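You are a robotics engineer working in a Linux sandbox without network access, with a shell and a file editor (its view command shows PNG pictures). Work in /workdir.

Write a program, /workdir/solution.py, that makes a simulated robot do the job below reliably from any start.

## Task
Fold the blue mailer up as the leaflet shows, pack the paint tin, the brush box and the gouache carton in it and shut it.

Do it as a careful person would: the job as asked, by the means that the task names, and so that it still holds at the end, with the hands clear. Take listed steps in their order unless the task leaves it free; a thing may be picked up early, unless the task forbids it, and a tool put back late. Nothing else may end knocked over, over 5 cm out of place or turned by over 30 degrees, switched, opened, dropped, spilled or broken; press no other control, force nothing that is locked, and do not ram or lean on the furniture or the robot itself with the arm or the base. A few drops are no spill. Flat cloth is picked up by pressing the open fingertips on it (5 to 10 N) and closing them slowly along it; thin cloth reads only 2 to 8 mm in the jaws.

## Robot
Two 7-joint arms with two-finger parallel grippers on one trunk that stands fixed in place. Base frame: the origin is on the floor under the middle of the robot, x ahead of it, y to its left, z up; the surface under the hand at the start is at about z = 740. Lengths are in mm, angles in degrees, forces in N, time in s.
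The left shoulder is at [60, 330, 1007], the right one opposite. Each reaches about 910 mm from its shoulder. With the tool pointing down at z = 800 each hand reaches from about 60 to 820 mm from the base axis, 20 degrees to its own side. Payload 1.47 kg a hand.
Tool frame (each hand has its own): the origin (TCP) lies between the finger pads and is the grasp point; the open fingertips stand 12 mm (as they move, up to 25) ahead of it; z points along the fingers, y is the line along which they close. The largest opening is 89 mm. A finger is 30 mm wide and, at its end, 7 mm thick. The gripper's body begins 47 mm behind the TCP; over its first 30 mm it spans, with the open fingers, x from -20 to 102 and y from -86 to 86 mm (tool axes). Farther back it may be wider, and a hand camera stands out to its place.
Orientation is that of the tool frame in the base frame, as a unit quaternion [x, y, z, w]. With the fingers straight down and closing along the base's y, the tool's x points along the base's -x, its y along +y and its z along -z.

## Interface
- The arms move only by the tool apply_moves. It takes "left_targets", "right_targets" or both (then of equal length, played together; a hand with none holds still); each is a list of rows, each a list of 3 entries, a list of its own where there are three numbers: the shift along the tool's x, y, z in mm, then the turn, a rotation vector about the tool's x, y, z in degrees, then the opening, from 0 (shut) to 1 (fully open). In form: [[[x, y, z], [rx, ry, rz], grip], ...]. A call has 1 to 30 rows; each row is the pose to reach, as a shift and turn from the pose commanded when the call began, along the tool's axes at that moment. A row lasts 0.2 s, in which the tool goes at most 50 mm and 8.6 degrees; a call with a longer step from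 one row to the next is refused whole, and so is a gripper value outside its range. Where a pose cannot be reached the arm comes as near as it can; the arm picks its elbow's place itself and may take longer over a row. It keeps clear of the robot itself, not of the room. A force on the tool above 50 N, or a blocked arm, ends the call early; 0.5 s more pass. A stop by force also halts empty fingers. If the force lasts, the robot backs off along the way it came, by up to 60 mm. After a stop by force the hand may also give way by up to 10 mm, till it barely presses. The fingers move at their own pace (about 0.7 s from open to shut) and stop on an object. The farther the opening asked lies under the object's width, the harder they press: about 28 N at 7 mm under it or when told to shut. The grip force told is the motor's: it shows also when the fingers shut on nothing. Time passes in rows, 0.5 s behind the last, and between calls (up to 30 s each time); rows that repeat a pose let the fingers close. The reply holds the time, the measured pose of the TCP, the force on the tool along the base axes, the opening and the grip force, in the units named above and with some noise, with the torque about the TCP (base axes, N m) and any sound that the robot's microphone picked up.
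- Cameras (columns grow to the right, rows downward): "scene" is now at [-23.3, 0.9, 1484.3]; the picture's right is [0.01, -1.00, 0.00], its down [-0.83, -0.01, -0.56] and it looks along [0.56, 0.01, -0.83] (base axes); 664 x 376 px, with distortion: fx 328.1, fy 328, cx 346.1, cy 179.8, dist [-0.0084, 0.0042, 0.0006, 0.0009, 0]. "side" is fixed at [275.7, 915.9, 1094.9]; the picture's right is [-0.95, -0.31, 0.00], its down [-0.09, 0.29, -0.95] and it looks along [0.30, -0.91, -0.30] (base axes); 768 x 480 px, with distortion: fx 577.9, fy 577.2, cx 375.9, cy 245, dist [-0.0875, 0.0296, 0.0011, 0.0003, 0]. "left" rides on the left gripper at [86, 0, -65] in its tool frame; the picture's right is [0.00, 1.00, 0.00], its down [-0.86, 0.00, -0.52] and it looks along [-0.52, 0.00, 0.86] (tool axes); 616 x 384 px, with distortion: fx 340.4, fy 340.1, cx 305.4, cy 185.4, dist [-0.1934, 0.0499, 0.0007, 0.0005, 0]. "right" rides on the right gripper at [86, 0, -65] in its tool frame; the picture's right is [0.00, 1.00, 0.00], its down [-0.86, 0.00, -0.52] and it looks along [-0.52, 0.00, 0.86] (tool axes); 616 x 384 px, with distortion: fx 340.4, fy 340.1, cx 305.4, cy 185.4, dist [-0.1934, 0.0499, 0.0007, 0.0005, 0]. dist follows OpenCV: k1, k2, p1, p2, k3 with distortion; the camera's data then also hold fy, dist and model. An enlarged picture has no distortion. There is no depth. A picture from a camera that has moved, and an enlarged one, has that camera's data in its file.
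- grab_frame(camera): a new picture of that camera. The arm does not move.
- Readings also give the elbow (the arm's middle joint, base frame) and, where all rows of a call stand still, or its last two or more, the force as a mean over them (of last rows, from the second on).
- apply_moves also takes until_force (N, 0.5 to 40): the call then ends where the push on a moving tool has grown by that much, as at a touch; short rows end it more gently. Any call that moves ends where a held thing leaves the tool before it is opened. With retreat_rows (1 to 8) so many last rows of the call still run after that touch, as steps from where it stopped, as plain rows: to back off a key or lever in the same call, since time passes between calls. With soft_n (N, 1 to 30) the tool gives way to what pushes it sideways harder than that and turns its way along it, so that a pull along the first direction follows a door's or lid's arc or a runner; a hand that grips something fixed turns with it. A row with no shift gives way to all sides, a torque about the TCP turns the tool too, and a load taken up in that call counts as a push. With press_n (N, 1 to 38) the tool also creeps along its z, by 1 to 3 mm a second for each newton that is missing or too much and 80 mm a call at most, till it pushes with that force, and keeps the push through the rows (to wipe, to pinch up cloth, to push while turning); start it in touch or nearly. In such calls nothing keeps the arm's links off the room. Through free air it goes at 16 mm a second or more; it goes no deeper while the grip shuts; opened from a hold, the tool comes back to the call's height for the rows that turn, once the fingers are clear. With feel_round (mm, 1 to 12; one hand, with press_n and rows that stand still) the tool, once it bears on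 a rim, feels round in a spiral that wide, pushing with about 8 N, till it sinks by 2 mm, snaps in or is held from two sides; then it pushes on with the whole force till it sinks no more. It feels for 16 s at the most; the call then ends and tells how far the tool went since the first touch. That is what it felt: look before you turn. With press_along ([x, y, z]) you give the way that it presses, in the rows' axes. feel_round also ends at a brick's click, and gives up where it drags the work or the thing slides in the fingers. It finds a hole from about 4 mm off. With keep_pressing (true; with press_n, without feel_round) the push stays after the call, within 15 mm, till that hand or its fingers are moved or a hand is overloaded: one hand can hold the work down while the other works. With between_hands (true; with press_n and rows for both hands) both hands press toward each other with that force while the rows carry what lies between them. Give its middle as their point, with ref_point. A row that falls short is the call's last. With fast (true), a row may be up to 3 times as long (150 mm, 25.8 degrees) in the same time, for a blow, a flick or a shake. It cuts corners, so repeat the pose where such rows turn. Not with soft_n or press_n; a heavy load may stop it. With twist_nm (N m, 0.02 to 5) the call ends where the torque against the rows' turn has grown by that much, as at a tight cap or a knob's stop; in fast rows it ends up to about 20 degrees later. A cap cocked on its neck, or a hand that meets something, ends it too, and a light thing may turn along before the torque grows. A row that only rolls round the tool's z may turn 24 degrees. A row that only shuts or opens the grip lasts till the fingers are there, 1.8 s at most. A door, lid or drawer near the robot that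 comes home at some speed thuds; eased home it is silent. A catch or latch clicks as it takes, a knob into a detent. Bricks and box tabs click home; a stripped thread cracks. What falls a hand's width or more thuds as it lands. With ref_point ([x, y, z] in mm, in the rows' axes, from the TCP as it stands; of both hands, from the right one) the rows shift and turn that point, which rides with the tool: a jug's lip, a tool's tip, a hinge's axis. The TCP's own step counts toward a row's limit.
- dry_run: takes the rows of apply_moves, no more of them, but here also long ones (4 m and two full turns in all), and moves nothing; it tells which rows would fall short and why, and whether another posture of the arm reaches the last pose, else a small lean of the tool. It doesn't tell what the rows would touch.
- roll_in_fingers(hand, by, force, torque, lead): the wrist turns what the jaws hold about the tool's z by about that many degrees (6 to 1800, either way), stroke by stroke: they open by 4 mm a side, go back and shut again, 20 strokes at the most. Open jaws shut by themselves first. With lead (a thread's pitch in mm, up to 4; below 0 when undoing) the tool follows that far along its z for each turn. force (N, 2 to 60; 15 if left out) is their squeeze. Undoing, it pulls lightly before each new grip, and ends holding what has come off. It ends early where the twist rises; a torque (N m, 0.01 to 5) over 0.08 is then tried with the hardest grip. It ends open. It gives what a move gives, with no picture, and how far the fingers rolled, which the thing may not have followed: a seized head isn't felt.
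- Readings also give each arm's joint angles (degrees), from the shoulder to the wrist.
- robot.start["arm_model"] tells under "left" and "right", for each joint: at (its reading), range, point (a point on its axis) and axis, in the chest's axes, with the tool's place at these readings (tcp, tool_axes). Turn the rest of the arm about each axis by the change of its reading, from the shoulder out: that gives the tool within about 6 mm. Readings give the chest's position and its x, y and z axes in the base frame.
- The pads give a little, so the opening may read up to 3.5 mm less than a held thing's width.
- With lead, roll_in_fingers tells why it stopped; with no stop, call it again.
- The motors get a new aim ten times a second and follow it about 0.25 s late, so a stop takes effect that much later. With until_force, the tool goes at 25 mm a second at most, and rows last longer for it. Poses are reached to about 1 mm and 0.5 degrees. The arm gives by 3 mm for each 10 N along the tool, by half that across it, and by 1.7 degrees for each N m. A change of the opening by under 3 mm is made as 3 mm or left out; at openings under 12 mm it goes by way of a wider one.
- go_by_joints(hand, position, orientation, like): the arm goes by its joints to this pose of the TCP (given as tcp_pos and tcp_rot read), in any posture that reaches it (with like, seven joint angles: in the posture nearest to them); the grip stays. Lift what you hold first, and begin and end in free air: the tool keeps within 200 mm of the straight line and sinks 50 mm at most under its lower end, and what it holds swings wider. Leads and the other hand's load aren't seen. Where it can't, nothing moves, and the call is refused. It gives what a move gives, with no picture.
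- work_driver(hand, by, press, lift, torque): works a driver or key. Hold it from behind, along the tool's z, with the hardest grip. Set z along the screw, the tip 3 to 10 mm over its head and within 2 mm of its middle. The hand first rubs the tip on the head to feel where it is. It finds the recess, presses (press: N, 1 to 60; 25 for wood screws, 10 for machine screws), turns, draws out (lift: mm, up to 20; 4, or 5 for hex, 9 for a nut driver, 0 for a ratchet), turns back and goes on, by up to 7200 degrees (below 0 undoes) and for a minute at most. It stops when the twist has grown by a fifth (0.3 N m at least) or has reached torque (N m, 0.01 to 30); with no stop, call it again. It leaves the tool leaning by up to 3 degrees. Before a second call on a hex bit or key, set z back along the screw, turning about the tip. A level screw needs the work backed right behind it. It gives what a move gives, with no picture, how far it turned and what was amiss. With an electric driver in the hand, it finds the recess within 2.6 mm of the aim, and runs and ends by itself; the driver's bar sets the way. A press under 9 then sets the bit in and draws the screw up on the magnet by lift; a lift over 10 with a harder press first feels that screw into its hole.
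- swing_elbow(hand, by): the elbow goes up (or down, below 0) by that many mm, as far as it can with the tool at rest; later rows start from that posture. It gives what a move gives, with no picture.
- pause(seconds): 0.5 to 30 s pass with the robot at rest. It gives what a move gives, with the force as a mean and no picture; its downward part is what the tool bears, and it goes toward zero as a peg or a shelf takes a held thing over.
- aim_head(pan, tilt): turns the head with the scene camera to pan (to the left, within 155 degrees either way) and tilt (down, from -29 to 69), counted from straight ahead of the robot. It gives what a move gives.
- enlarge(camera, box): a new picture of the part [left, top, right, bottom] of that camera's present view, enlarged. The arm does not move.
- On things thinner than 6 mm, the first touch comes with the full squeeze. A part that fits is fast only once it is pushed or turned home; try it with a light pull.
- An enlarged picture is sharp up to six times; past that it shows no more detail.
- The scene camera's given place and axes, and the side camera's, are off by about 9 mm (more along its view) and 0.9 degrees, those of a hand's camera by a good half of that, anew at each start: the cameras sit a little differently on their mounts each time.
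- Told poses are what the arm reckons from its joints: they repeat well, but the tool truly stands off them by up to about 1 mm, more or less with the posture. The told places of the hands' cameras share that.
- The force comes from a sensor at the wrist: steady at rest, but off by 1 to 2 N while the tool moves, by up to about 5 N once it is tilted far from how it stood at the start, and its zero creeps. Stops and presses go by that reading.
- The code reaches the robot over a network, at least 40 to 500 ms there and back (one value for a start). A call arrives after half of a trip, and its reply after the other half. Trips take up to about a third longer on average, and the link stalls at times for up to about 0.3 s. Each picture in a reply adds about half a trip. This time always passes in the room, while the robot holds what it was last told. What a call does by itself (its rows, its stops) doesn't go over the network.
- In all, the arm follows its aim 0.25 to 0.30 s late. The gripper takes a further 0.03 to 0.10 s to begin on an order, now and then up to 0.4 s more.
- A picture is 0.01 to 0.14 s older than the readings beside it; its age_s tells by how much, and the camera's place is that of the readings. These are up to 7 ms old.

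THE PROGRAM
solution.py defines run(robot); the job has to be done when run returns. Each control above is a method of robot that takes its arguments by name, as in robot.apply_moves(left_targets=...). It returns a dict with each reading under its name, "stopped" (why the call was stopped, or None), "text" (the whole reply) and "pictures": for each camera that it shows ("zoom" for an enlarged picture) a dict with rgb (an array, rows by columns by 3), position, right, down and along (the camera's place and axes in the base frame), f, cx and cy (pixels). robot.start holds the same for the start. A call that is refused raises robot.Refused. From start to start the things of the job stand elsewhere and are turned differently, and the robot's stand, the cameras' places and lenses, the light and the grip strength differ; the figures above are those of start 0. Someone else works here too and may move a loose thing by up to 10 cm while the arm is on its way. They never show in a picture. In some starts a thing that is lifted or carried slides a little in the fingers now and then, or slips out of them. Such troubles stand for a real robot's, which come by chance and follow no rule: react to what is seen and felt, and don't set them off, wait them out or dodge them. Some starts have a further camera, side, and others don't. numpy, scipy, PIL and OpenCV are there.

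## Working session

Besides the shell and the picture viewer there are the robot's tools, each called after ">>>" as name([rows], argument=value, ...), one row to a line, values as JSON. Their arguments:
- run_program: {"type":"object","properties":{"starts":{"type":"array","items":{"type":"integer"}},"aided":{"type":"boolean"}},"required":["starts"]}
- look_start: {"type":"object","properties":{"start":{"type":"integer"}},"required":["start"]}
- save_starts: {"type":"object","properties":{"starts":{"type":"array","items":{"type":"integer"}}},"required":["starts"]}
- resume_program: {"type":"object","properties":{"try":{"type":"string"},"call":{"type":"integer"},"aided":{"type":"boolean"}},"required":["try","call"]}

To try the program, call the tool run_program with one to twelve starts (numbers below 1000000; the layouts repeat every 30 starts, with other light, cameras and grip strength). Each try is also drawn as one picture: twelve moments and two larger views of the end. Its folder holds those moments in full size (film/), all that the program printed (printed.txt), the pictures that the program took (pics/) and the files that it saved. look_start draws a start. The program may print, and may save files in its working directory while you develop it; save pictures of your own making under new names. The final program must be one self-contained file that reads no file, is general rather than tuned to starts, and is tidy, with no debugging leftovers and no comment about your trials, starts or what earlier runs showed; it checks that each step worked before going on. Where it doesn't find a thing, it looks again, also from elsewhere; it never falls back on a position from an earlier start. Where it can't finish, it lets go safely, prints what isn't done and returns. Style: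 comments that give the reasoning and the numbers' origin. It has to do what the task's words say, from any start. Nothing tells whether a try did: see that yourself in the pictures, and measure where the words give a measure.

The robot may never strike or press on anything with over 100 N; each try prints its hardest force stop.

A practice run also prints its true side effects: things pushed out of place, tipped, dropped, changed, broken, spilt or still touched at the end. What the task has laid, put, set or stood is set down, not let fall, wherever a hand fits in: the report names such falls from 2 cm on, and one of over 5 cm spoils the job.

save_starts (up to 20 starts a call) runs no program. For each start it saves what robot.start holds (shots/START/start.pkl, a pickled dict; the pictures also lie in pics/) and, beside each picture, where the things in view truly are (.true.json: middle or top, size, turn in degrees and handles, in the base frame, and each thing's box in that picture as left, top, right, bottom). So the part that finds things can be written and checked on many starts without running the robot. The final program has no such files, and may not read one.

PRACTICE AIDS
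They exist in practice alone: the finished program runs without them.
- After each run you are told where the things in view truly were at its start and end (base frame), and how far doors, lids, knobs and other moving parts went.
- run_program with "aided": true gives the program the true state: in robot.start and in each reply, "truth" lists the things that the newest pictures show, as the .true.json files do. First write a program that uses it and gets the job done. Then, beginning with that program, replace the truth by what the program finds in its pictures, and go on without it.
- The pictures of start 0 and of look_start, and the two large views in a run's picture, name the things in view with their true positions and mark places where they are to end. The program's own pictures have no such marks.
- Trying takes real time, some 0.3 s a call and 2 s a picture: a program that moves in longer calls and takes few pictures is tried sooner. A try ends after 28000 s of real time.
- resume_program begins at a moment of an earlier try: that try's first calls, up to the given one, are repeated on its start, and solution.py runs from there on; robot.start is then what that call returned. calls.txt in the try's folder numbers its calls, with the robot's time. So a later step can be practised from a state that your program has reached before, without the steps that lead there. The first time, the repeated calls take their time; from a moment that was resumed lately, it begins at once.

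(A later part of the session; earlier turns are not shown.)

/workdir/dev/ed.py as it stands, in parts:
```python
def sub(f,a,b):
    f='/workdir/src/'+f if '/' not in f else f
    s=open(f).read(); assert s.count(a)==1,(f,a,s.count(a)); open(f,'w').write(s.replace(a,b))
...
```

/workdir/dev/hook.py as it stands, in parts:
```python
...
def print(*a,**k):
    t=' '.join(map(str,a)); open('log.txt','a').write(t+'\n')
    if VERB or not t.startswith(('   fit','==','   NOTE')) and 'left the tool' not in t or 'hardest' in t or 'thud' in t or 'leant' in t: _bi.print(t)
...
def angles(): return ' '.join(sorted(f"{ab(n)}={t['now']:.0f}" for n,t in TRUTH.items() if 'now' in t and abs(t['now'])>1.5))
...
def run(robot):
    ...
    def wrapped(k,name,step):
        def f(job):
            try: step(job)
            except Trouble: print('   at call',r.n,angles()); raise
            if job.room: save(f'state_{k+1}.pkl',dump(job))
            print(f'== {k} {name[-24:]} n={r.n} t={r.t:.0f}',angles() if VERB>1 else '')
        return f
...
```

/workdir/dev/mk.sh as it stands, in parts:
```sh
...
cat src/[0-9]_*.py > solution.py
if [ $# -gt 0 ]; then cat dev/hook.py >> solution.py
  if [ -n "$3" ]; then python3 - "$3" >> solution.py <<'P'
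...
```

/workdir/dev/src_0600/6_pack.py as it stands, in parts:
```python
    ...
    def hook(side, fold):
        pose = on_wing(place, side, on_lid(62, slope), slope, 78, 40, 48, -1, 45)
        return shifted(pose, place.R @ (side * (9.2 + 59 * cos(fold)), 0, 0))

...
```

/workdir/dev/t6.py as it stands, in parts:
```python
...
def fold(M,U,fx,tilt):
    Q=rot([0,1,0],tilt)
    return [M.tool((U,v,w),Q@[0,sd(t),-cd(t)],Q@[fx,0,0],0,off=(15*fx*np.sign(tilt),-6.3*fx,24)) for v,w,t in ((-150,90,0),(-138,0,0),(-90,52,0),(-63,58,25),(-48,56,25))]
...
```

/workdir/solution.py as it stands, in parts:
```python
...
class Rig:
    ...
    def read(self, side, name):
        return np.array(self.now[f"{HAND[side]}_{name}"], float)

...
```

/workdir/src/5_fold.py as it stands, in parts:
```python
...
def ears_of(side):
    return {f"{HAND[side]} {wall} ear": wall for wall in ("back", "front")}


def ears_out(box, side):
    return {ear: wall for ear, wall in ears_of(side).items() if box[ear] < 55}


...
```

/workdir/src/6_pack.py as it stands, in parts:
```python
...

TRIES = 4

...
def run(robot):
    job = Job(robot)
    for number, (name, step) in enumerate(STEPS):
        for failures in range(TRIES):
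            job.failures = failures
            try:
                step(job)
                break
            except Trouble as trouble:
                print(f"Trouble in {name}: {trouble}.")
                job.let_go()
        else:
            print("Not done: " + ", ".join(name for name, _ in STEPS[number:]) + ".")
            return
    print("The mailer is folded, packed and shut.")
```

```bash
cd /workdir; cat src/2_bodies.py src/3_sight.py
```

```text
# -------------------------------------------------------------------- the mailer and the goods
# All sizes were measured on rectified pictures of the flat die-cut and of the goods.

CARD = 3.0
MID = CARD / 2           # the creases lie in the middle of the card
HALF_U, HALF_V = 102.5, 61.5     # from the middle of the base to its creases
WALL = 68.5              # the height of the front and back walls
EAR_U = 99.3             # the ears' creases
LID = 117.0              # the lid's depth
WING_U = 91.7            # the creases of the lid's wings
RIM = 72.5               # the top of a locked side wall


def die_cut():
    """name: (parent, a point of its crease, the way out from the crease, its flat outline)."""
    def whole(half):
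        return half + [(-u, v) for u, v in half[::-1]]

    cut = {
        "base": (None, None, None, whole([(102.5, -61.5), (102.5, 61.5)])),
        "front": ("base", (0, -HALF_V), (0, -1),
                  whole([(0.1, -119), (8, -122.3), (11, -130), (100, -130), (100, -61.5)])),
        "back": ("base", (0, HALF_V), (0, 1), whole([(100, 61.5), (100, 130)])),
        "lid": ("back", (0, HALF_V + WALL), (0, 1), whole([(92.3, 130), (92.3, 247)])),
        "flap": ("lid", (0, HALF_V + WALL + LID), (0, 1),
                 whole([(86.5, 247), (86.5, 291), (81.5, 303.5), (69, 309)]))}
    ear = [(99.3, 64.3), (153, 64.8), (156.2, 68), (156.2, 112.7), (131.7, 125.6), (99.3, 127.7)]
    wing = [(91.7, 132), (99.5, 133), (109.5, 137), (123.5, 147), (133.5, 158), (150.5, 183),
            (150.5, 220.4), (91.7, 241)]
    for side, hand in HAND.items():
        for name, parent, u, outline in (
                ("front ear", "front", EAR_U, [(u, -v) for u, v in ear]),
                ("back ear", "back", EAR_U, ear),
                ("wing", "lid", WING_U, wing),
                ("outer wall", "base", HALF_U, [(102.5, -62.3), (172, -62.3), (172, 62.3), (102.5, 62.3)]),
                ("wall top", f"{hand} outer wall", 172, [(172, -58.8), (178.7, -58.5), (178.7, 58.5), (172, 58.8)]),
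                ("inner wall", f"{hand} wall top", 178.7, [(178.7, -58.5), (244.5, -55), (244.5, 55), (178.7, 58.5)])):
            cut[f"{hand} {name}"] = (parent, (side * u, 0), (side, 0), [(side * u, v) for u, v in outline])
    return cut


def ring(corners, spacing):
    """Points round an outline, anticlockwise and at most that far apart."""
    corners = np.array(corners, float)
    if cv2.contourArea(corners.astype(np.float32), oriented=True) < 0:
        corners = corners[::-1]
    return np.vstack([np.linspace(a, b, math.ceil(np.linalg.norm(b - a) / spacing), endpoint=False)
                      for a, b in zip(corners, np.roll(corners, -1, axis=0))])


def at_height(points, w):
    return np.column_stack([points, np.full(len(points), w)])


class Body:
    """Something to be found in pictures: a colour, and faces that depend on named values."""

    def __init__(self, **values):
        self.values = values

    def __getitem__(self, name):
        return self.values[name]

    def but(self, changes):
        """A copy with some values changed."""
        copy = object.__new__(type(self))
        copy.__dict__ = {**self.__dict__, "values": {**self.values, **changes}}
        return copy

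    @property
    def place(self):
        return Place(self["x"], self["y"], self["yaw"])

    def at(self, place):
        return self.but(dict(x=place.x, y=place.y, yaw=place.yaw))


class Mailer(Body):
    """Stiff panels joined by creases.  A panel's value is its fold, toward the inside."""

    colour = "blue"
    CUT = die_cut()
    CREASES = [name for name in CUT if name != "base"]
    RINGS = {name: ring(panel[3], 9) for name, panel in CUT.items()}

    def __init__(self, x, y, yaw):
        super().__init__(x=x, y=y, yaw=yaw, **dict.fromkeys(self.CREASES, 0.0))

    def panels(self):
        """name: (R, t) that carry the flat panel to where it is."""
        place = self.place
        found = {"base": (place.R, place.origin)}
        for name, (parent, point, out, _) in self.CUT.items():
            if parent:
                R, t = found[parent]
                fold, crease = turned(vec(out[1], -out[0], 0), self[name]), vec(*point, MID)
                found[name] = (R @ fold, t + R @ (crease - fold @ crease))
        return found

    def faces(self, names=CUT):
        """Both faces of each panel, anticlockwise as seen from outside; the cut edges are brown."""
        return [face @ R.T + t for name, (R, t) in self.panels().items() if name in names
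                for face in (at_height(self.RINGS[name], CARD), at_height(self.RINGS[name][::-1], 0))]

    def outline(self):
        return np.vstack([face[::2] for face in self.faces()[::2]])

    def balls(self):
        middles = [face.mean(axis=0) for face in self.faces()[::2]]
        return at_height(np.vstack([self.outline(), middles]), 5)

    @property
    def slope(self):
        """The lid's direction: 0 is straight back, 90 upright and 180 shut."""
        return self["back"] + self["lid"]


class Good(Body):
    """A flat block.  z is the height of its middle, and sides tells whether more than its top
    shows its colour.  Rounded edges make it look smaller all round."""

    def __init__(self, name, colour, length, width, height, rounding=0.3):
        super().__init__(x=0.0, y=0.0, z=TABLE + height / 2, yaw=0.0, pitch=0.0, roll=0.0, sides=colour != "white")
        self.name, self.top_colour = name, colour
        self.length, self.width, self.height = length, width, height
        self.shape = []
        half = vec(length, width, height) / 2 - rounding
        for axis in (2, 0, 1):
            i, j = (axis + 1) % 3, (axis + 2) % 3
            flat = ring([(-half[i], -half[j]), (half[i], -half[j]), (half[i], half[j]), (-half[i], half[j])], 5)
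            for sign in (1, -1):
                self.shape.append(np.roll(at_height(flat[::sign], sign * half[axis]), i, axis=1))

    @property
    def colour(self):
        return "paper" if self["sides"] and self.top_colour == "white" else self.top_colour

    @property
    def middle(self):
        return vec(self["x"], self["y"], self["z"])

    @property
    def axes(self):
        """Along its length, across its width and out of its top, as columns."""
        return Rotation.from_euler("ZYX", [self["yaw"], self["pitch"], self["roll"]], degrees=True).as_matrix()

    def faces(self):
        return [face @ self.axes.T + self.middle for face in self.shape[:6 if self["sides"] else 1]]


# ------------------------------------------------------------------------------------- sight

def tint(rgb, colour):
    """How much of a colour there is: as an amount that mixes linearly at edges, and as a share.

    rgb is relative to the table's colour, which takes out the light and the camera's cast.  The
    share does not depend on shade; it is about 1 on the thing and about 0 elsewhere.
    """
    r, g, b = cv2.split(rgb)
    level = (r + g + b) / 3 + 0.03
    if colour in ("white", "paper"):
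        # Paper has 3 % less green than the table; where it is lit, it is a sixth brighter too.
        amount, hue = np.minimum(np.minimum(r, g), b), ((r + b) / 2 - g) / level
        if colour == "white":
            return amount, amount + np.clip(4 * hue, 0, 0.25)
        pale = np.clip((0.32 - np.abs(b - r) / level) / 0.14, 0, 1)        # unlike the wood and the card
        share = pale * np.clip(cv2.GaussianBlur(hue * pale, (0, 0), 1) / 0.025, 0, 1)
        return share, share
    amount, none, full = {"blue": (b - r, 0.1, 0.55), "red": (r - g, 0.25, 0.8),
                          "green": (g - (r + b) / 2, 0.04, 0.22)}[colour]
    return amount, np.clip((amount / level - none) / (full - none), 0, 1)


def sample(image, pixels, outside=0):
    pixels = pixels.astype(np.float32)
    return cv2.remap(image, pixels[..., 0], pixels[..., 1], cv2.INTER_LINEAR,
                     borderMode=cv2.BORDER_CONSTANT, borderValue=outside)


def table_grid(x, y, cell, z=TABLE):
    """A level grid of points over these ranges; rows run along x."""
    xs, ys = np.meshgrid(np.arange(*x, cell), np.arange(*y, cell), indexing="ij")
    return np.dstack([xs, ys, np.full(xs.shape, z)])


class View:
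    """A picture with its camera, and with what the robot itself hides in it marked."""

    def __init__(self, camera, picture, mount, robot_balls):
        self.camera = camera
        self.raw = picture["rgb"].astype(np.float32)
        self.told = (np.array(picture["position"], float),
                     np.column_stack([picture["right"], picture["down"], picture["along"]]))
        self.focal = vec(picture["f"], picture.get("fy", picture["f"]))
        self.centre = vec(picture["cx"], picture["cy"])
        self.lens = np.array(picture.get("dist", np.zeros(5)), float)
        self.remount(mount)
        rows, columns = self.raw.shape[:2]
        pixels = np.dstack(np.meshgrid(np.arange(1.5, columns, 4), np.arange(1.5, rows, 4)))
        flat = cv2.undistortPoints(((pixels - self.centre) / self.focal).reshape(-1, 1, 2), np.eye(3), self.lens)
        rays = at_height(flat[:, 0], 1).reshape(*pixels.shape[:2], 3) @ self.axes.T
        self.rays = rays / np.linalg.norm(rays, axis=2)[..., None]       # those of every fourth pixel
        self.open = np.pad(np.ones((rows - 6, columns - 6), np.float32), 3)       # 0 where unseen
        offsets = robot_balls[:, :3] - self.position
        tangent = (offsets ** 2).sum(axis=1) - (robot_balls[:, 3] + 3) ** 2
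        apart = tangent > 25 ** 2                     # leaves out the camera's own bracket
        self.ignore((self.rays @ offsets[apart].T > np.sqrt(tangent[apart])).any(axis=2))
        self.balance(vec(1, 1, 1))

    def ignore(self, rays):
        """Mark the parts of the picture that these rays pass as unseen."""
        self.open = self.open * cv2.resize(1 - rays.astype(np.float32), self.open.shape[::-1])

    def on_table(self):
        """Where the rays meet the plane of the table."""
        return self.position + self.rays * (TABLE - self.position[2]) / np.minimum(self.rays[..., 2:], -0.1)

    def remount(self, mount):
        """Correct the told camera by a shift and a turn along its own axes."""
        position, axes = self.told
        self.position = position + axes @ mount[:3]
        self.axes = axes @ Rotation.from_rotvec(np.radians(mount[3:])).as_matrix()

    def balance(self, table_colour):
        self.rgb = cv2.GaussianBlur(self.raw, (0, 0), 0.7) / table_colour.astype(np.float32)
        self.tints = {}

    def table_colour(self):
        """The commonest hue on the table top is the table's own."""
        pixels = self.project(table_grid((400, 850), (-450, 550), 6))
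        smooth = cv2.GaussianBlur(self.raw, (0, 0), 1.5)
        colours = sample(smooth, pixels)[sample(self.open, pixels) > 0.99] + 1
        r, g, b = np.log(colours).T
        hue = np.column_stack([(b - r) / 3, g - (r + b) / 2])
        # Whatever the cast, the blue card and the goods are far more colourful than the table.
        pale = (np.abs(hue[:, 0] + 0.05) < 0.13) & (np.abs(hue[:, 1] - 0.05) < 0.08)
        middle = np.median(hue[pale], axis=0)
        for reach in (0.06, 0.04, 0.03):
            near = np.linalg.norm(hue - middle, axis=1) < reach
            middle = hue[near].mean(axis=0)
        return np.median(colours[near], axis=0)

    def tint(self, colour):
        if colour not in self.tints:
            self.tints[colour] = tint(self.rgb, colour)
        return self.tints[colour]

    def depth(self, points):
        return np.maximum((points - self.position) @ self.axes[:, 2], 20)

    def project(self, points):
        xy = ((points - self.position) @ self.axes[:, :2]) / self.depth(points)[..., None]
        xy = np.clip(xy, -2.5, 2.5)
        x, y = xy[..., 0], xy[..., 1]
        k1, k2, p1, p2, k3 = self.lens
        r2 = x * x + y * y
        radial = 1 + r2 * (k1 + r2 * (k2 + r2 * k3))
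        bent = np.stack([x * radial + 2 * p1 * x * y + p2 * (r2 + 2 * x * x),
                         y * radial + 2 * p2 * x * y + p1 * (r2 + 2 * y * y)], axis=-1)
        return self.centre + self.focal * bent

    def shown(self, faces):
        """The indices of the faces turned to the camera."""
        found = []
        for i, face in enumerate(faces):
            n = len(face) // 3
            if np.cross(face[n] - face[0], face[2 * n] - face[0]) @ (self.position - face[0]) > 0:
                found.append(i)
        return found

    def silhouette(self, faces):
        mask = np.zeros(self.open.shape, np.uint8)
        for i in self.shown(faces):
            cv2.fillPoly(mask, [np.round(self.project(faces[i]) * 8).astype(np.int32)], 1, shift=3)
        return mask

    def hide(self, faces):
        """Mark what lies behind these faces as unseen."""
        self.open = self.open * (1 - cv2.dilate(self.silhouette(faces), np.ones((7, 7))))
        return self

    def rim(self, faces):
        """The pieces of the faces' outlines that bound the silhouette and are in plain view.

        Returns the indices of each piece's two ends among all points, and its outward normal.
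        """
        firsts = np.cumsum([0] + [len(face) for face in faces])
        pairs = [np.column_stack([index, np.roll(index, -1)]) for index in
                 (np.arange(firsts[i], firsts[i + 1]) for i in self.shown(faces))]
        pairs = np.vstack(pairs + [np.zeros((0, 2), int)])
        ends = self.project(np.vstack(faces))[pairs]
        middle, along = ends.mean(axis=1), ends[:, 1] - ends[:, 0]
        length = np.linalg.norm(along, axis=1)
        normal = along[:, ::-1] * (-1, 1) / np.maximum(length, 1e-6)[:, None]
        if not len(pairs):
            return pairs, normal
        mask = self.silhouette(faces).astype(np.float32)
        probe = middle[:, None] + normal[:, None] * vec(-3, 2, 4, 7)[:, None]
        inside = sample(mask, probe)
        keep = ((length > 1.5) & (inside[:, 0] > 0.5) & (inside[:, 1:].max(axis=1) < 0.5)
                & (sample(self.open, probe).min(axis=1) > 0.99))
        return pairs[keep], normal[keep]

    def edges(self, colour, pixels, normals, reach):
        """How far along each normal the colour ends, in pixels; NaN where it does not."""
        amount, share = self.tint(colour)
        offsets = np.arange(-reach - 3, reach + 3.1, 0.5)
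        line = pixels[:, None] + normals[:, None] * offsets[:, None]
        aside = 1.5 * normals[:, None, ::-1] * (-1, 1)
        amount, share = (sum(sample(image, line + k * aside) for k in (-1, 0, 1)) / 3
                         for image in (amount, share))
        fall = amount[:, 4:-8] - amount[:, 8:-4]
        sound = ((share[:, :-12] - share[:, 12:] > (0.1 if colour == "white" else 0.4))
                 & (sample(self.open, line)[:, 6:-6] > 0.99))
        offsets = offsets[6:-6]
        best = np.argmax(fall * sound * np.exp(-(offsets / reach) ** 2 / 2), axis=1)
        rows = np.arange(len(best))[:, None]
        near = np.clip(best[:, None] + np.arange(-3, 4), 0, len(offsets) - 1)
        weight = np.maximum(fall[rows, near] - fall[rows, best[:, None]] / 2, 0) + 1e-9
        found = (weight * offsets[near]).sum(axis=1) / weight.sum(axis=1)
        return np.where(sound[rows[:, 0], best] & (fall[rows[:, 0], best] > 0.02), found, np.nan)


Fit = namedtuple("Fit", "body support doubt")

NEAR, FAR, VERY_FAR = (4, 3, 2.5, 2.5), (12, 8, 5, 3, 2.5, 2.5), (25, 20, 12, 8, 5, 3, 2.5, 2.5)
MOUNT_SPREAD = vec(8, 8, 8, 0.8, 0.8, 0.8)      # how far a camera may sit off its told place


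def fit(body, views, spread, reaches, mounts=None):
    """Move a body's outline onto the edges of its colour, by robust least squares.

    spread gives the values that may change, each with how far it is likely to be off.  reaches
    are the mm within which edges are sought, round by round.  With mounts, those cameras'
    corrections are fitted too, in place.  The result tells the share of the outline that lies on
    an edge, and how uncertain each value is.
    """
    names, cameras = list(spread), list(mounts or ())
    scale = np.concatenate([[spread[name] for name in names]] + [MOUNT_SPREAD for _ in cameras])
    values = expected = np.concatenate([[body[name] for name in names]] + [mounts[camera] for camera in cameras])

    def pixels(values):
        faces = body.but(dict(zip(names, values))).faces()
        points = np.vstack(faces)
        for view in views:
            if view.camera in cameras:
                view.remount(values[len(names) + 6 * cameras.index(view.camera):][:6])
        return faces, points, [view.project(points) for view in views]

    for reach in reaches:
        nudged = [pixels(values + 0.01 * row)[2] for row in np.eye(len(values))]
        faces, points, now = pixels(values)
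        slopes, misses = [np.zeros((0, len(values)))], [np.zeros(0)]
        for k, view in enumerate(views):
            pairs, normals = view.rim(faces)
            if len(pairs):
                middle = now[k][pairs].mean(axis=1)
                size = view.depth(points[pairs[:, 0]]) / view.focal[0]          # mm per pixel
                found = view.edges(body.colour, middle, normals, max(3, round(reach / np.median(size))))
                moves = [((other[k][pairs].mean(axis=1) - middle) * normals).sum(axis=1) for other in nudged]
                misses.append(found * size)
                slopes.append(np.array(moves).T * size[:, None] / 0.01)
        slopes, misses = np.vstack(slopes), np.concatenate(misses)
        seen = ~np.isnan(misses)
        A, b, step = slopes[seen], misses[seen], np.zeros(len(values))
        for _ in range(4):
            # Neighbouring pieces share their errors, so each counts as good to 2 mm only.
            weight = (1 + ((b - A @ step) / (reach / 3)) ** 2) ** -2 / 2 ** 2
            normal = A.T @ (A * weight[:, None]) + np.diag(scale ** -2.0)
            step = np.linalg.solve(normal, A.T @ (weight * b) + (expected - values) / scale ** 2)
        values = values + step
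    pixels(values)
    for i, camera in enumerate(cameras):
        mounts[camera] = values[len(names) + 6 * i:][:6]
    support = (np.abs(b - A @ step) < 1.8).sum() / max(len(misses), 20)
    doubt = dict(zip(names, np.sqrt(np.diag(np.linalg.inv(normal)))))
    return Fit(body.but(dict(zip(names, values))), support, doubt)


def search(body, view, x, y, turns, allowed=None):
    """The place within these ranges, at one of these yaws, where the body's colour matches best.

    Picture and silhouette are both laid flat on the table, where a shift of the body is nearly a
    shift of its silhouette.  Returns the body there, and its contrast with the band round it.
    """
    small = isinstance(body, Good)
    cell, half = (2, 100) if small else (4, 480)
    z = body["z"] + body.height / 2 if small else TABLE
    pixels = view.project(table_grid((x[0] - half, x[1] + half), (y[0] - half, y[1] + half), cell, z))
    known = sample(view.open, pixels)
    share = sample(view.tint(body.colour)[1], pixels) * known
    stencil = view.project(table_grid((body["x"] - half, body["x"] + half),
                                      (body["y"] - half, body["y"] + half), cell, z))
    best = (-1, body)
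    for yaw in turns:
        inner = sample(view.silhouette(body.but(dict(yaw=yaw)).faces()).astype(np.float32), stencil)
        band = cv2.dilate(inner, np.ones((9, 9))) - inner
        means = []
        for mask in (inner, band):
            count = cv2.matchTemplate(known, mask, cv2.TM_CCORR)
            means.append(cv2.matchTemplate(share, mask, cv2.TM_CCORR) / np.maximum(count, 1))
            means.append(count / max(mask.sum(), 1))
        # What is mostly hidden must not win on the strength of a small part.
        score = (means[0] - means[2]) * np.minimum(1, 1.5 * np.minimum(means[1], means[3]))
        centres = table_grid((x[0], x[1] + 2 * cell), (y[0], y[1] + 2 * cell), cell)
        if allowed:
            score = score * allowed(centres[:score.shape[0], :score.shape[1]])
        i, j = np.unravel_index(np.argmax(score), score.shape)
        if score[i, j] > best[0]:
            best = (score[i, j], body.but(dict(x=centres[i, j, 0], y=centres[i, j, 1], yaw=float(yaw))))
    return best[1], best[0]


def cover(body, view):
    """The area within a body's silhouette that has its colour, less the area that has not (mm2)."""
    inside = view.silhouette(body.faces()) > 0
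    size = view.depth(body.place.origin) / view.focal[0]
    return ((2 * view.tint(body.colour)[1][inside] - 1) * view.open[inside]).sum() * size ** 2


def scan(start, view, spread):
    """Try each of the spread's values over a wide range, for what covers most of the colour."""
    body, steps = start, np.linspace(-3, 3, 19)
    for name in list(spread) * 2:
        tries = [body.but({name: start[name] + spread[name] * step}) for step in steps]
        body = tries[np.argmax([cover(other, view) for other in tries] - 40 * steps ** 2)]
    return body


class Room:
    """The table top from the head camera: where it ends, and what else stands on it."""

    CELL, X, Y = 5, (100, 1300), (-800, 1000)

    def __init__(self, views, box):
        self.grid = table_grid(self.X, self.Y, self.CELL)
        shown, bare, blue, card = np.zeros((4, *self.grid.shape[:2]), bool)
        for view in views:               # the arms hide other parts in each
            pixels = view.project(self.grid)
            r, g, b = cv2.split(np.log(sample(cv2.GaussianBlur(view.rgb, (0, 0), 1.2), pixels) + 0.01))
            seen = sample(view.open, pixels) > 0.99
            shown |= seen
            # Shadows shift the table's hue between blue and red, but leave its green.
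            bare |= seen & (np.abs(b - r) < 0.25) & (np.abs(g - (r + b) / 2 - 0.01) < 0.037)
            blue |= seen & (sample(view.tint("blue")[1], pixels) > 0.3)
            card |= sample(view.silhouette(box.faces()).astype(np.float32), pixels) > 0
        bare = cv2.morphologyEx(bare.astype(np.uint8), cv2.MORPH_OPEN, np.ones((5, 5)))
        card = cv2.dilate(card.astype(np.uint8), np.ones((5, 5)))
        # The leaflet has pictures of the mailer, which must not be taken for its parts.
        blue = cv2.morphologyEx(blue * (1 - (bare | card)), cv2.MORPH_OPEN, np.ones((2, 2)))
        self.blue = cv2.dilate(blue, np.ones((5, 5)))
        _, labels, sizes, _ = cv2.connectedComponentsWithStats(bare | card)
        top = bare * (labels == 1 + np.argmax(sizes[1:, cv2.CC_STAT_AREA]))
        table = cv2.fillConvexPoly(np.zeros_like(top), cv2.convexHull(cv2.findNonZero(top)), 1)
        # A table leg can pass for its top, so the near edge is the line that most columns agree on.
        columns = np.flatnonzero(top.sum(axis=0) > 40)
        slope, row = theilslopes(np.argmax((top | card)[:, columns], axis=0), columns, method="joint")[:2]
        table[np.arange(table.shape[0])[:, None] < row + slope * np.arange(table.shape[1])] = 0
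        self.inside = self.CELL * (cv2.distanceTransform(table, cv2.DIST_L2, 5)
                                   - cv2.distanceTransform(1 - table, cv2.DIST_L2, 5))
        # Shadows on the wall can pass for table, so the nearer estimates of its right end count.
        self.right_end = self.Y[0] + self.CELL * np.percentile(np.argmax(table[65:130], axis=1), 75)
        taken = shown & (self.inside > 20) & (bare == 0) & (card == 0)
        self.taken = cv2.morphologyEx(taken.astype(np.uint8), cv2.MORPH_OPEN, np.ones((7, 7)))
        self.free = self.CELL * (cv2.distanceTransform(1 - self.taken, cv2.DIST_L2, 5)
                                 - cv2.distanceTransform(self.taken, cv2.DIST_L2, 5))
        # One picture tells no heights: what hides the table's far edge is taken to be tall.
        count, labels = cv2.connectedComponents(self.taken)
        far = (self.inside < 30) & (self.grid[..., 0] > 800)
        tall = np.isin(labels, [label for label in range(1, count) if (far & (labels == label)).sum() > 40])
        self.low = (self.inside > 0) & (cv2.dilate(tall.astype(np.uint8), np.ones((9, 9))) == 0)
        points = self.grid[::8, ::8]
        self.balls = np.vstack([at_height(points[cells[::8, ::8] > 0] + UP * w, 30)
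                                for cells, top in ((self.taken, 60), (tall, 420)) for w in range(0, top + 1, 60)])

    def lookup(self, image, points):
        cells = np.round((points[..., :2] - (self.X[0], self.Y[0])) / self.CELL).astype(int)
        cells = np.clip(cells, 0, np.array(image.shape) - 1)
        return image[cells[..., 0], cells[..., 1]]


def viewpoint(target, azimuth, lean, distance):
    """The hand that shows its camera a target, from that side and leaning away by so much.

    The camera looks 31 degrees inward from the tool's z.  The fingers fill the foot of its
    picture, so the target is put 12 degrees above the middle.
    """
    out = vec(cos(azimuth), sin(azimuth), 0)
    camera = target + distance * (out * sin(19 + lean) + UP * cos(19 + lean))
    return BASE.pose(BASE.local(camera), -out * sin(lean) - UP * cos(lean), out, None, HAND_CAMERA)


class Eyes:
    """Takes pictures, with each camera's mounting error and colour cast taken out."""

    def __init__(self, rig):
        self.rig = rig
        self.mounts = {camera: np.zeros(6) for camera in ("scene", "left", "right")}
        self.colours = {}
        self.head = None                  # the head camera's whole view, to aim enlargements by

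    def view(self, camera, picture):
        view = View(camera, picture, self.mounts[camera],
                    np.vstack([self.rig.balls(side) for side in HAND]))
        if camera not in self.colours:
            self.colours[camera] = view.table_colour()
        view.balance(self.colours[camera])
        return view

    def grab(self, camera):
        view = self.view(camera, self.rig.call("grab_frame", camera=camera)["pictures"][camera])
        if camera == "scene":
            self.head = view
        return view

    def close_up(self, points, margin=45):
        """The head camera's view of these points, enlarged."""
        self.head.remount(self.mounts["scene"])
        pixels = self.head.project(points)
        size = vec(*self.head.raw.shape[1::-1])
        low, high = pixels.min(axis=0), pixels.max(axis=0)
        margin *= self.head.focal[0] / self.head.depth(points).mean()
        half = size * np.clip(((high - low + 2 * margin) / size).max(), 0.2, 0.99) / 2
        middle = np.clip((low + high) / 2, half, size - half)
        box = [int(c) for c in (*(middle - half), *(middle + half))]
        return self.view("scene", self.rig.call("enlarge", camera="scene", box=box)["pictures"]["zoom"])
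```

```bash
cd /workdir; python3 - <<'E'
exec(open('dev/ed.py').read())
sub('5_fold.py','''def ears_out(box, side):
    return {ear: wall for ear, wall in ears_of(side).items() if box[ear] < 55}''','''def ears_out(box, side):
    """From 50 degrees on, the head camera sees an ear too nearly edge on to tell its fold."""
    return {ear: wall for ear, wall in ears_of(side).items() if box[ear] < 42}''')
sub('6_pack.py','TRIES = 4','TRIES = 5')
sub('6_pack.py','''            except Trouble as trouble:
                print(f"Trouble in {name}: {trouble}.")''','''            except (Trouble, ValueError, IndexError, cv2.error) as trouble:      # or a fit broke down
                print(f"Trouble in {name}: {trouble}.")''')
s=open('dev/hook.py').read()
s=s.replace("""            except Trouble: print('   at call',r.n,angles()); raise
""","""            except Trouble: print('   at call',r.n,angles()); raise
            except Exception: import traceback; print(traceback.format_exc()[-900:]); raise
""")
open('dev/hook.py','w').write(s)
E
dev/mk.sh dev "VERB=0"; grep -n "import" solution.py | head -20
```

```text
12:import itertools
13:import math
14:import re
15:from collections import namedtuple
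16:from contextlib import suppress
17:from functools import partial
19:import cv2
20:import numpy as np
21:from scipy.spatial.transform import Rotation
22:from scipy.stats import theilslopes
2133:import pickle as _pk, base64 as _b64, zlib as _zl
2135:import builtins as _bi
2225:            except Exception: import traceback; print(traceback.format_exc()[-900:]); raise
```

>>> run_program(starts=[71], aided=true)

```text
start 71: the program ran to its end; ended at 730 s after 366 calls; force stops 0; side effects: none; picture: runs/097_start71/film.png
truly, at the start (base frame, mm): blue mailer middle [474.0, 235.0, 741.0], turned -126.0 degrees; paint tin middle [574.0, -245.0, 757.0], turned -123.0 degrees; blue mailer inside top [477.0, 232.0, 743.0], turned -126.0 degrees; brush box middle [509.0, -203.0, 757.0], turned -123.0 degrees; gouache carton middle [453.0, -166.0, 757.0], turned -123.0 degrees; goods board middle [516.0, -207.0, 744.0], turned -123.0 degrees; blue mailer front wall middle [396.0, 290.0, 741.0], turned to 0.0 degrees (shut 90.0, open 0.0); blue mailer back wall middle [552.0, 179.0, 741.0], turned to -0.0 degrees (shut 90.0, open 0.0); blue mailer left outer wall middle [554.0, 347.0, 741.0], turned to 0.0 degrees (shut 90.0, open 0.0); blue mailer left front ear middle [471.0, 393.0, 741.0], turned to -0.0 degrees (shut 90.0, open 0.0); blue mailer right outer wall middle [394.0, 122.0, 741.0], turned to 0.0 degrees (shut 90.0, open 0.0); blue mailer left back ear middle [625.0, 283.0, 741.0], turned to 0.0 degrees (shut 90.0, open 0.0); blue mailer left wall top middle [577.0, 378.0, 741.0], turned to 0.0 degrees (shut 90.0, open 0.0); blue mailer right front ear middle [323.0, 186.0, 741.0], turned to -0.0 degrees (shut 90.0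, open 0.0); blue mailer right lid wing middle [560.0, 28.0, 741.0], turned to 0.0 degrees (shut 90.0, open 0.0); blue mailer right back ear middle [477.0, 76.0, 741.0], turned to 0.0 degrees (shut 90.0, open 0.0)
truly, at the end (base frame, mm): blue mailer middle [450.0, 140.0, 741.0], turned -95.0 degrees; paint tin middle [449.0, 141.0, 751.0], turned -95.0 degrees; blue mailer inside top [454.0, 139.0, 743.0], turned -95.0 degrees; brush box middle [450.0, 143.0, 767.0], turned -95.0 degrees; gouache carton middle [450.0, 142.0, 783.0], turned -94.0 degrees; goods board middle [516.0, -207.0, 744.0], turned -123.0 degrees; blue mailer left wall top middle [458.0, 240.0, 810.0], turned to 92.5 degrees (shut 90.0, open 0.0); blue mailer left front ear middle [424.0, 242.0, 775.0], turned to 89.5 degrees (shut 90.0, open 0.0); blue mailer left outer wall middle [459.0, 243.0, 776.0], turned to 89.6 degrees (shut 90.0, open 0.0); blue mailer left lid wing middle [459.0, 232.0, 782.0], turned to 89.2 degrees (shut 90.0, open 0.0); blue mailer left inner wall middle [458.0, 236.0, 776.0], turned to 86.9 degrees (shut 90.0, open 0.0); blue mailer left back ear middle [491.0, 237.0, 774.0], turned to 89.6 degrees (shut 90.0, open 0.0); blue mailer lid middle [450.0, 140.0, 808.0], turned to 91.1 degrees (shut 90.0, open 0.0); blue mailer right wall top middle [442.0, 40.0, 811.0], turned to 87.4 degrees (shut 90.0, open 0.0); blue mailer front wall middle [388.0, 145.0, 776.0], turned to 89.3 degrees (shut 90.0, open 0.0); blue mailer tuck flap middle [391.0, 145.0, 775.0], turned to 88.5 degrees (shut 90.0, open 0.0)
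truly, parts that move: blue mailer front wall turns from 90 (shut) to 0 (open) degrees: 0 at the start, 0 to 105.2 on the way, 89.3 at the end; blue mailer back wall turns from 90 (shut) to 0 (open) degrees: -0 at the start, -0 to 100.1 on the way, 91.1 at the end; blue mailer left outer wall turns from 90 (shut) to 0 (open) degrees: 0 at the start, 0 to 90 on the way, 89.6 at the end; blue mailer left front ear turns from 90 (shut) to 0 (open) degrees: -0 at the start, -0 to 138 on the way, 89.5 at the end; blue mailer right outer wall turns from 90 (shut) to 0 (open) degrees: 0 at the start, 0 to 90.3 on the way, 89.6 at the end; blue mailer left back ear turns from 90 (shut) to 0 (open) degrees: 0 at the start, -63.2 to 139.6 on the way, 89.6 at the end; blue mailer left wall top turns from 90 (shut) to 0 (open) degrees: 0 at the start, 0 to 98.1 on the way, 92.5 at the end; blue mailer right front ear turns from 90 (shut) to 0 (open) degrees: -0 at the start, -0.1 to 138.9 on the way, 89.5 at the end
The mailer is folded, packed and shut.
BW=91 FW=89 LBE=90 LFE=90 LIW=87 LLW=89 LOW=90 LWT=92 RBE=90 RFE=90 RIW=92 RLW=89 ROW=90 RWT=87 TF=88 lid=91
```

>>> run_program(starts=[50,58,72,73,74,75,76,77,78,79], aided=true)

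```text
start 50: the program ran to its end; ended at 759 s after 376 calls; force stops 0; side effects: none; picture: runs/098_start50/film.png
truly, at the start (base frame, mm): blue mailer middle [346.0, 109.0, 741.0], turned -120.0 degrees; paint tin middle [319.0, -327.0, 757.0], turned 87.0 degrees; blue mailer inside top [349.0, 107.0, 743.0], turned -120.0 degrees; brush box middle [397.0, -330.0, 757.0], turned 87.0 degrees; gouache carton middle [463.0, -333.0, 757.0], turned 87.0 degrees; blue mailer back wall middle [429.0, 61.0, 741.0], turned to -0.0 degrees (shut 90.0, open 0.0); blue mailer lid middle [511.0, 13.0, 741.0], turned to -0.0 degrees (shut 90.0, open 0.0); blue mailer left lid wing middle [570.0, 115.0, 741.0], turned to 0.0 degrees (shut 90.0, open 0.0); blue mailer right lid wing middle [452.0, -89.0, 741.0], turned to 0.0 degrees (shut 90.0, open 0.0); blue mailer left back ear middle [492.0, 172.0, 741.0], turned to 0.0 degrees (shut 90.0, open 0.0); blue mailer right back ear middle [364.0, -49.0, 741.0], turned to 0.0 degrees (shut 90.0, open 0.0); blue mailer tuck flap middle [589.0, -32.0, 741.0], turned to -0.0 degrees (shut 90.0, open 0.0); blue mailer left outer wall middle [415.0, 228.0, 741.0], turned to 0.0 degrees (shut 90.0, open 0.0); blue mailer right outer wall middle [277.0, -10.0, 741.0], turned to 0.0 degrees (shut 90.0, open 0.0); blue mailer left wall top middle [434.0, 261.0, 741.0], turned to 0.0 degrees (shut 90.0, open 0.0); blue mailer right wall top middle [258.0, -43.0, 741.0], turned to 0.0 degrees (shut 90.0, open 0.0)
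truly, at the end (base frame, mm): blue mailer middle [454.0, 142.0, 741.0], turned -94.0 degrees; paint tin middle [454.0, 142.0, 751.0], turned 87.0 degrees; blue mailer inside top [458.0, 142.0, 743.0], turned -94.0 degrees; brush box middle [453.0, 144.0, 767.0], turned 87.0 degrees; gouache carton middle [453.0, 143.0, 783.0], turned 87.0 degrees; goods board middle [389.0, -330.0, 744.0], turned 87.0 degrees; blue mailer left wall top middle [461.0, 242.0, 810.0], turned to 92.1 degrees (shut 90.0, open 0.0); blue mailer left front ear middle [426.0, 244.0, 775.0], turned to 89.5 degrees (shut 90.0, open 0.0); blue mailer left outer wall middle [461.0, 245.0, 776.0], turned to 89.6 degrees (shut 90.0, open 0.0); blue mailer left lid wing middle [461.0, 234.0, 782.0], turned to 89.5 degrees (shut 90.0, open 0.0); blue mailer left inner wall middle [460.0, 238.0, 776.0], turned to 87.3 degrees (shut 90.0, open 0.0); blue mailer left back ear middle [494.0, 240.0, 774.0], turned to 89.6 degrees (shut 90.0, open 0.0); blue mailer lid middle [454.0, 142.0, 808.0], turned to 91.1 degrees (shut 90.0, open 0.0); yellow painting smock middle [689.0, 682.0, 772.0], its own corners (two of the hem, then the upper outer ends) [[684.0, 761.0, 741.0], [693.0, 689.0, 741.0], [591.0, 633.0, 741.0], [766.0, 737.0, 741.0]], the middle of its top edge [667.0, 599.0, 745.0], 20% lying open; blue mailer front wall middle [392.0, 146.0, 776.0], turned to 89.3 degrees (shut 90.0, open 0.0); blue mailer right wall top middle [447.0, 42.0, 811.0], turned to 88.2 degrees (shut 90.0, open 0.0)
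truly, parts that move: blue mailer back wall turns from 90 (shut) to 0 (open) degrees: -0 at the start, -0 to 91.1 on the way, 91.1 at the end; blue mailer lid turns from 90 (shut) to 0 (open) degrees: -0 at the start, -94 to 91.1 on the way, 91.1 at the end; blue mailer left lid wing turns from 90 (shut) to 0 (open) degrees: 0 at the start, -3.5 to 172 on the way, 89.5 at the end; blue mailer right lid wing turns from 90 (shut) to 0 (open) degrees: 0 at the start, -2.9 to 172 on the way, 89.2 at the end; blue mailer left back ear turns from 90 (shut) to 0 (open) degrees: 0 at the start, -42.1 to 138.1 on the way, 89.6 at the end; blue mailer right back ear turns from 90 (shut) to 0 (open) degrees: 0 at the start, -19.4 to 139 on the way, 89.5 at the end; blue mailer tuck flap turns from 90 (shut) to 0 (open) degrees: -0 at the start, -1.3 to 120 on the way, 88.5 at the end; blue mailer left outer wall turns from 90 (shut) to 0 (open) degrees: 0 at the start, -0.1 to 90.3 on the way, 89.6 at the end
   REFUSED 138 go_by_joints it found no way there; nothing moved
The mailer is folded, packed and shut.
BW=91 FW=89 LBE=90 LFE=90 LIW=87 LLW=90 LOW=90 LWT=92 RBE=90 RFE=90 RIW=91 RLW=89 ROW=90 RWT=88 TF=88 lid=91

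start 58: the program ran to its end; ended at 760 s after 379 calls; force stops 0; side effects: none; picture: runs/098_start58/film.png
truly, at the start (base frame, mm): blue mailer middle [427.0, 206.0, 741.0], turned -105.0 degrees; paint tin middle [501.0, -261.0, 757.0], turned -160.0 degrees; blue mailer inside top [431.0, 205.0, 743.0], turned -105.0 degrees; brush box middle [474.0, -188.0, 757.0], turned -160.0 degrees; gouache carton middle [451.0, -125.0, 757.0], turned -160.0 degrees; goods board middle [476.0, -195.0, 744.0], turned -160.0 degrees; blue mailer back wall middle [520.0, 181.0, 741.0], turned to -0.0 degrees (shut 90.0, open 0.0); blue mailer right outer wall middle [390.0, 73.0, 741.0], turned to 0.0 degrees (shut 90.0, open 0.0); blue mailer right back ear middle [485.0, 58.0, 741.0], turned to 0.0 degrees (shut 90.0, open 0.0); blue mailer front wall middle [335.0, 232.0, 741.0], turned to 0.0 degrees (shut 90.0, open 0.0); blue mailer right wall top middle [380.0, 37.0, 741.0], turned to 0.0 degrees (shut 90.0, open 0.0); blue mailer right front ear middle [302.0, 109.0, 741.0], turned to -0.0 degrees (shut 90.0, open 0.0); blue mailer right inner wall middle [370.0, 1.0, 741.0], turned to 0.0 degrees (shut 90.0, open 0.0); blue mailer lid middle [611.0, 156.0, 741.0], turned to -0.0 degrees (shut 90.0, open 0.0); blue mailer left outer wall middle [464.0, 340.0, 741.0], turned to 0.0 degrees (shut 90.0, open 0.0); blue mailer right lid wing middle [580.0, 42.0, 741.0], turned to 0.0 degrees (shut 90.0, open 0.0)
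truly, at the end (base frame, mm): blue mailer middle [455.0, 140.0, 741.0], turned -94.0 degrees; paint tin middle [454.0, 141.0, 751.0], turned -94.0 degrees; blue mailer inside top [459.0, 140.0, 743.0], turned -94.0 degrees; brush box middle [454.0, 143.0, 767.0], turned -94.0 degrees; gouache carton middle [454.0, 143.0, 783.0], turned -94.0 degrees; goods board middle [476.0, -195.0, 744.0], turned -160.0 degrees; blue mailer left wall top middle [462.0, 240.0, 810.0], turned to 92.7 degrees (shut 90.0, open 0.0); blue mailer left front ear middle [428.0, 243.0, 775.0], turned to 89.5 degrees (shut 90.0, open 0.0); blue mailer left outer wall middle [462.0, 244.0, 776.0], turned to 89.6 degrees (shut 90.0, open 0.0); blue mailer left lid wing middle [462.0, 232.0, 782.0], turned to 89.5 degrees (shut 90.0, open 0.0); blue mailer left inner wall middle [462.0, 237.0, 776.0], turned to 86.7 degrees (shut 90.0, open 0.0); blue mailer left back ear middle [495.0, 238.0, 774.0], turned to 89.6 degrees (shut 90.0, open 0.0); blue mailer lid middle [455.0, 140.0, 808.0], turned to 91.1 degrees (shut 90.0, open 0.0); blue mailer right wall top middle [447.0, 41.0, 811.0], turned to 88.7 degrees (shut 90.0, open 0.0); blue mailer front wall middle [393.0, 145.0, 776.0], turned to 89.3 degrees (shut 90.0, open 0.0); blue mailer tuck flap middle [396.0, 145.0, 775.0], turned to 88.5 degrees (shut 90.0, open 0.0)
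truly, parts that move: blue mailer back wall turns from 90 (shut) to 0 (open) degrees: -0 at the start, -0 to 95.4 on the way, 91.1 at the end; blue mailer right outer wall turns from 90 (shut) to 0 (open) degrees: 0 at the start, 0 to 90.3 on the way, 89.6 at the end; blue mailer right back ear turns from 90 (shut) to 0 (open) degrees: 0 at the start, -23 to 138.2 on the way, 89.5 at the end; blue mailer front wall turns from 90 (shut) to 0 (open) degrees: 0 at the start, 0 to 104.6 on the way, 89.3 at the end; blue mailer right wall top turns from 90 (shut) to 0 (open) degrees: 0 at the start, 0 to 90.4 on the way, 88.7 at the end; blue mailer right front ear turns from 90 (shut) to 0 (open) degrees: -0 at the start, -0.2 to 138 on the way, 89.5 at the end; blue mailer right inner wall turns from 90 (shut) to 0 (open) degrees: 0 at the start, 0 to 114.9 on the way, 90.7 at the end; blue mailer lid turns from 90 (shut) to 0 (open) degrees: -0 at the start, -94.1 to 91.1 on the way, 91.1 at the end
   WALL 2 -61
The mailer is folded, packed and shut.
BW=91 FW=89 LBE=90 LFE=90 LIW=87 LLW=90 LOW=90 LWT=93 RBE=90 RFE=90 RIW=91 RLW=89 ROW=90 RWT=89 TF=88 lid=91

start 72: the program ran to its end; ended at 734 s after 366 calls; force stops 0; side effects: none; picture: runs/098_start72/film.png
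truly, at the start (base frame, mm): blue mailer middle [450.0, 284.0, 741.0], turned -117.0 degrees; paint tin middle [357.0, -205.0, 757.0], turned 102.0 degrees; blue mailer inside top [453.0, 283.0, 743.0], turned -117.0 degrees; brush box middle [433.0, -189.0, 757.0], turned 102.0 degrees; gouache carton middle [499.0, -174.0, 757.0], turned 102.0 degrees; goods board middle [425.0, -190.0, 744.0], turned 102.0 degrees; blue mailer right outer wall middle [388.0, 161.0, 741.0], turned to 0.0 degrees (shut 90.0, open 0.0); blue mailer right wall top middle [371.0, 127.0, 741.0], turned to 0.0 degrees (shut 90.0, open 0.0); blue mailer right front ear middle [308.0, 213.0, 741.0], turned to -0.0 degrees (shut 90.0, open 0.0); blue mailer right back ear middle [477.0, 128.0, 741.0], turned to 0.0 degrees (shut 90.0, open 0.0); blue mailer front wall middle [364.0, 327.0, 741.0], turned to 0.0 degrees (shut 90.0, open 0.0); blue mailer back wall middle [536.0, 241.0, 741.0], turned to -0.0 degrees (shut 90.0, open 0.0); blue mailer right inner wall middle [354.0, 94.0, 741.0], turned to 0.0 degrees (shut 90.0, open 0.0); blue mailer right lid wing middle [568.0, 94.0, 741.0], turned to 0.0 degrees (shut 90.0, open 0.0); blue mailer lid middle [620.0, 199.0, 741.0], turned to -0.0 degrees (shut 90.0, open 0.0); blue mailer left outer wall middle [511.0, 408.0, 741.0], turned to 0.0 degrees (shut 90.0, open 0.0)
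truly, at the end (base frame, mm): blue mailer middle [455.0, 139.0, 741.0], turned -94.0 degrees; paint tin middle [455.0, 138.0, 751.0], turned 86.0 degrees; blue mailer inside top [459.0, 139.0, 743.0], turned -94.0 degrees; brush box middle [455.0, 141.0, 767.0], turned 86.0 degrees; gouache carton middle [455.0, 140.0, 783.0], turned 86.0 degrees; goods board middle [425.0, -190.0, 744.0], turned 102.0 degrees; blue mailer left wall top middle [462.0, 239.0, 810.0], turned to 93.1 degrees (shut 90.0, open 0.0); blue mailer left front ear middle [428.0, 241.0, 775.0], turned to 89.5 degrees (shut 90.0, open 0.0); blue mailer left outer wall middle [463.0, 242.0, 776.0], turned to 89.6 degrees (shut 90.0, open 0.0); blue mailer left lid wing middle [463.0, 231.0, 782.0], turned to 89.2 degrees (shut 90.0, open 0.0); blue mailer left inner wall middle [462.0, 235.0, 776.0], turned to 86.3 degrees (shut 90.0, open 0.0); blue mailer left back ear middle [495.0, 237.0, 774.0], turned to 89.6 degrees (shut 90.0, open 0.0); blue mailer lid middle [456.0, 139.0, 808.0], turned to 91.1 degrees (shut 90.0, open 0.0); blue mailer right wall top middle [449.0, 39.0, 811.0], turned to 89.3 degrees (shut 90.0, open 0.0); blue mailer front wall middle [394.0, 143.0, 776.0], turned to 89.3 degrees (shut 90.0, open 0.0); blue mailer tuck flap middle [397.0, 143.0, 775.0], turned to 88.5 degrees (shut 90.0, open 0.0)
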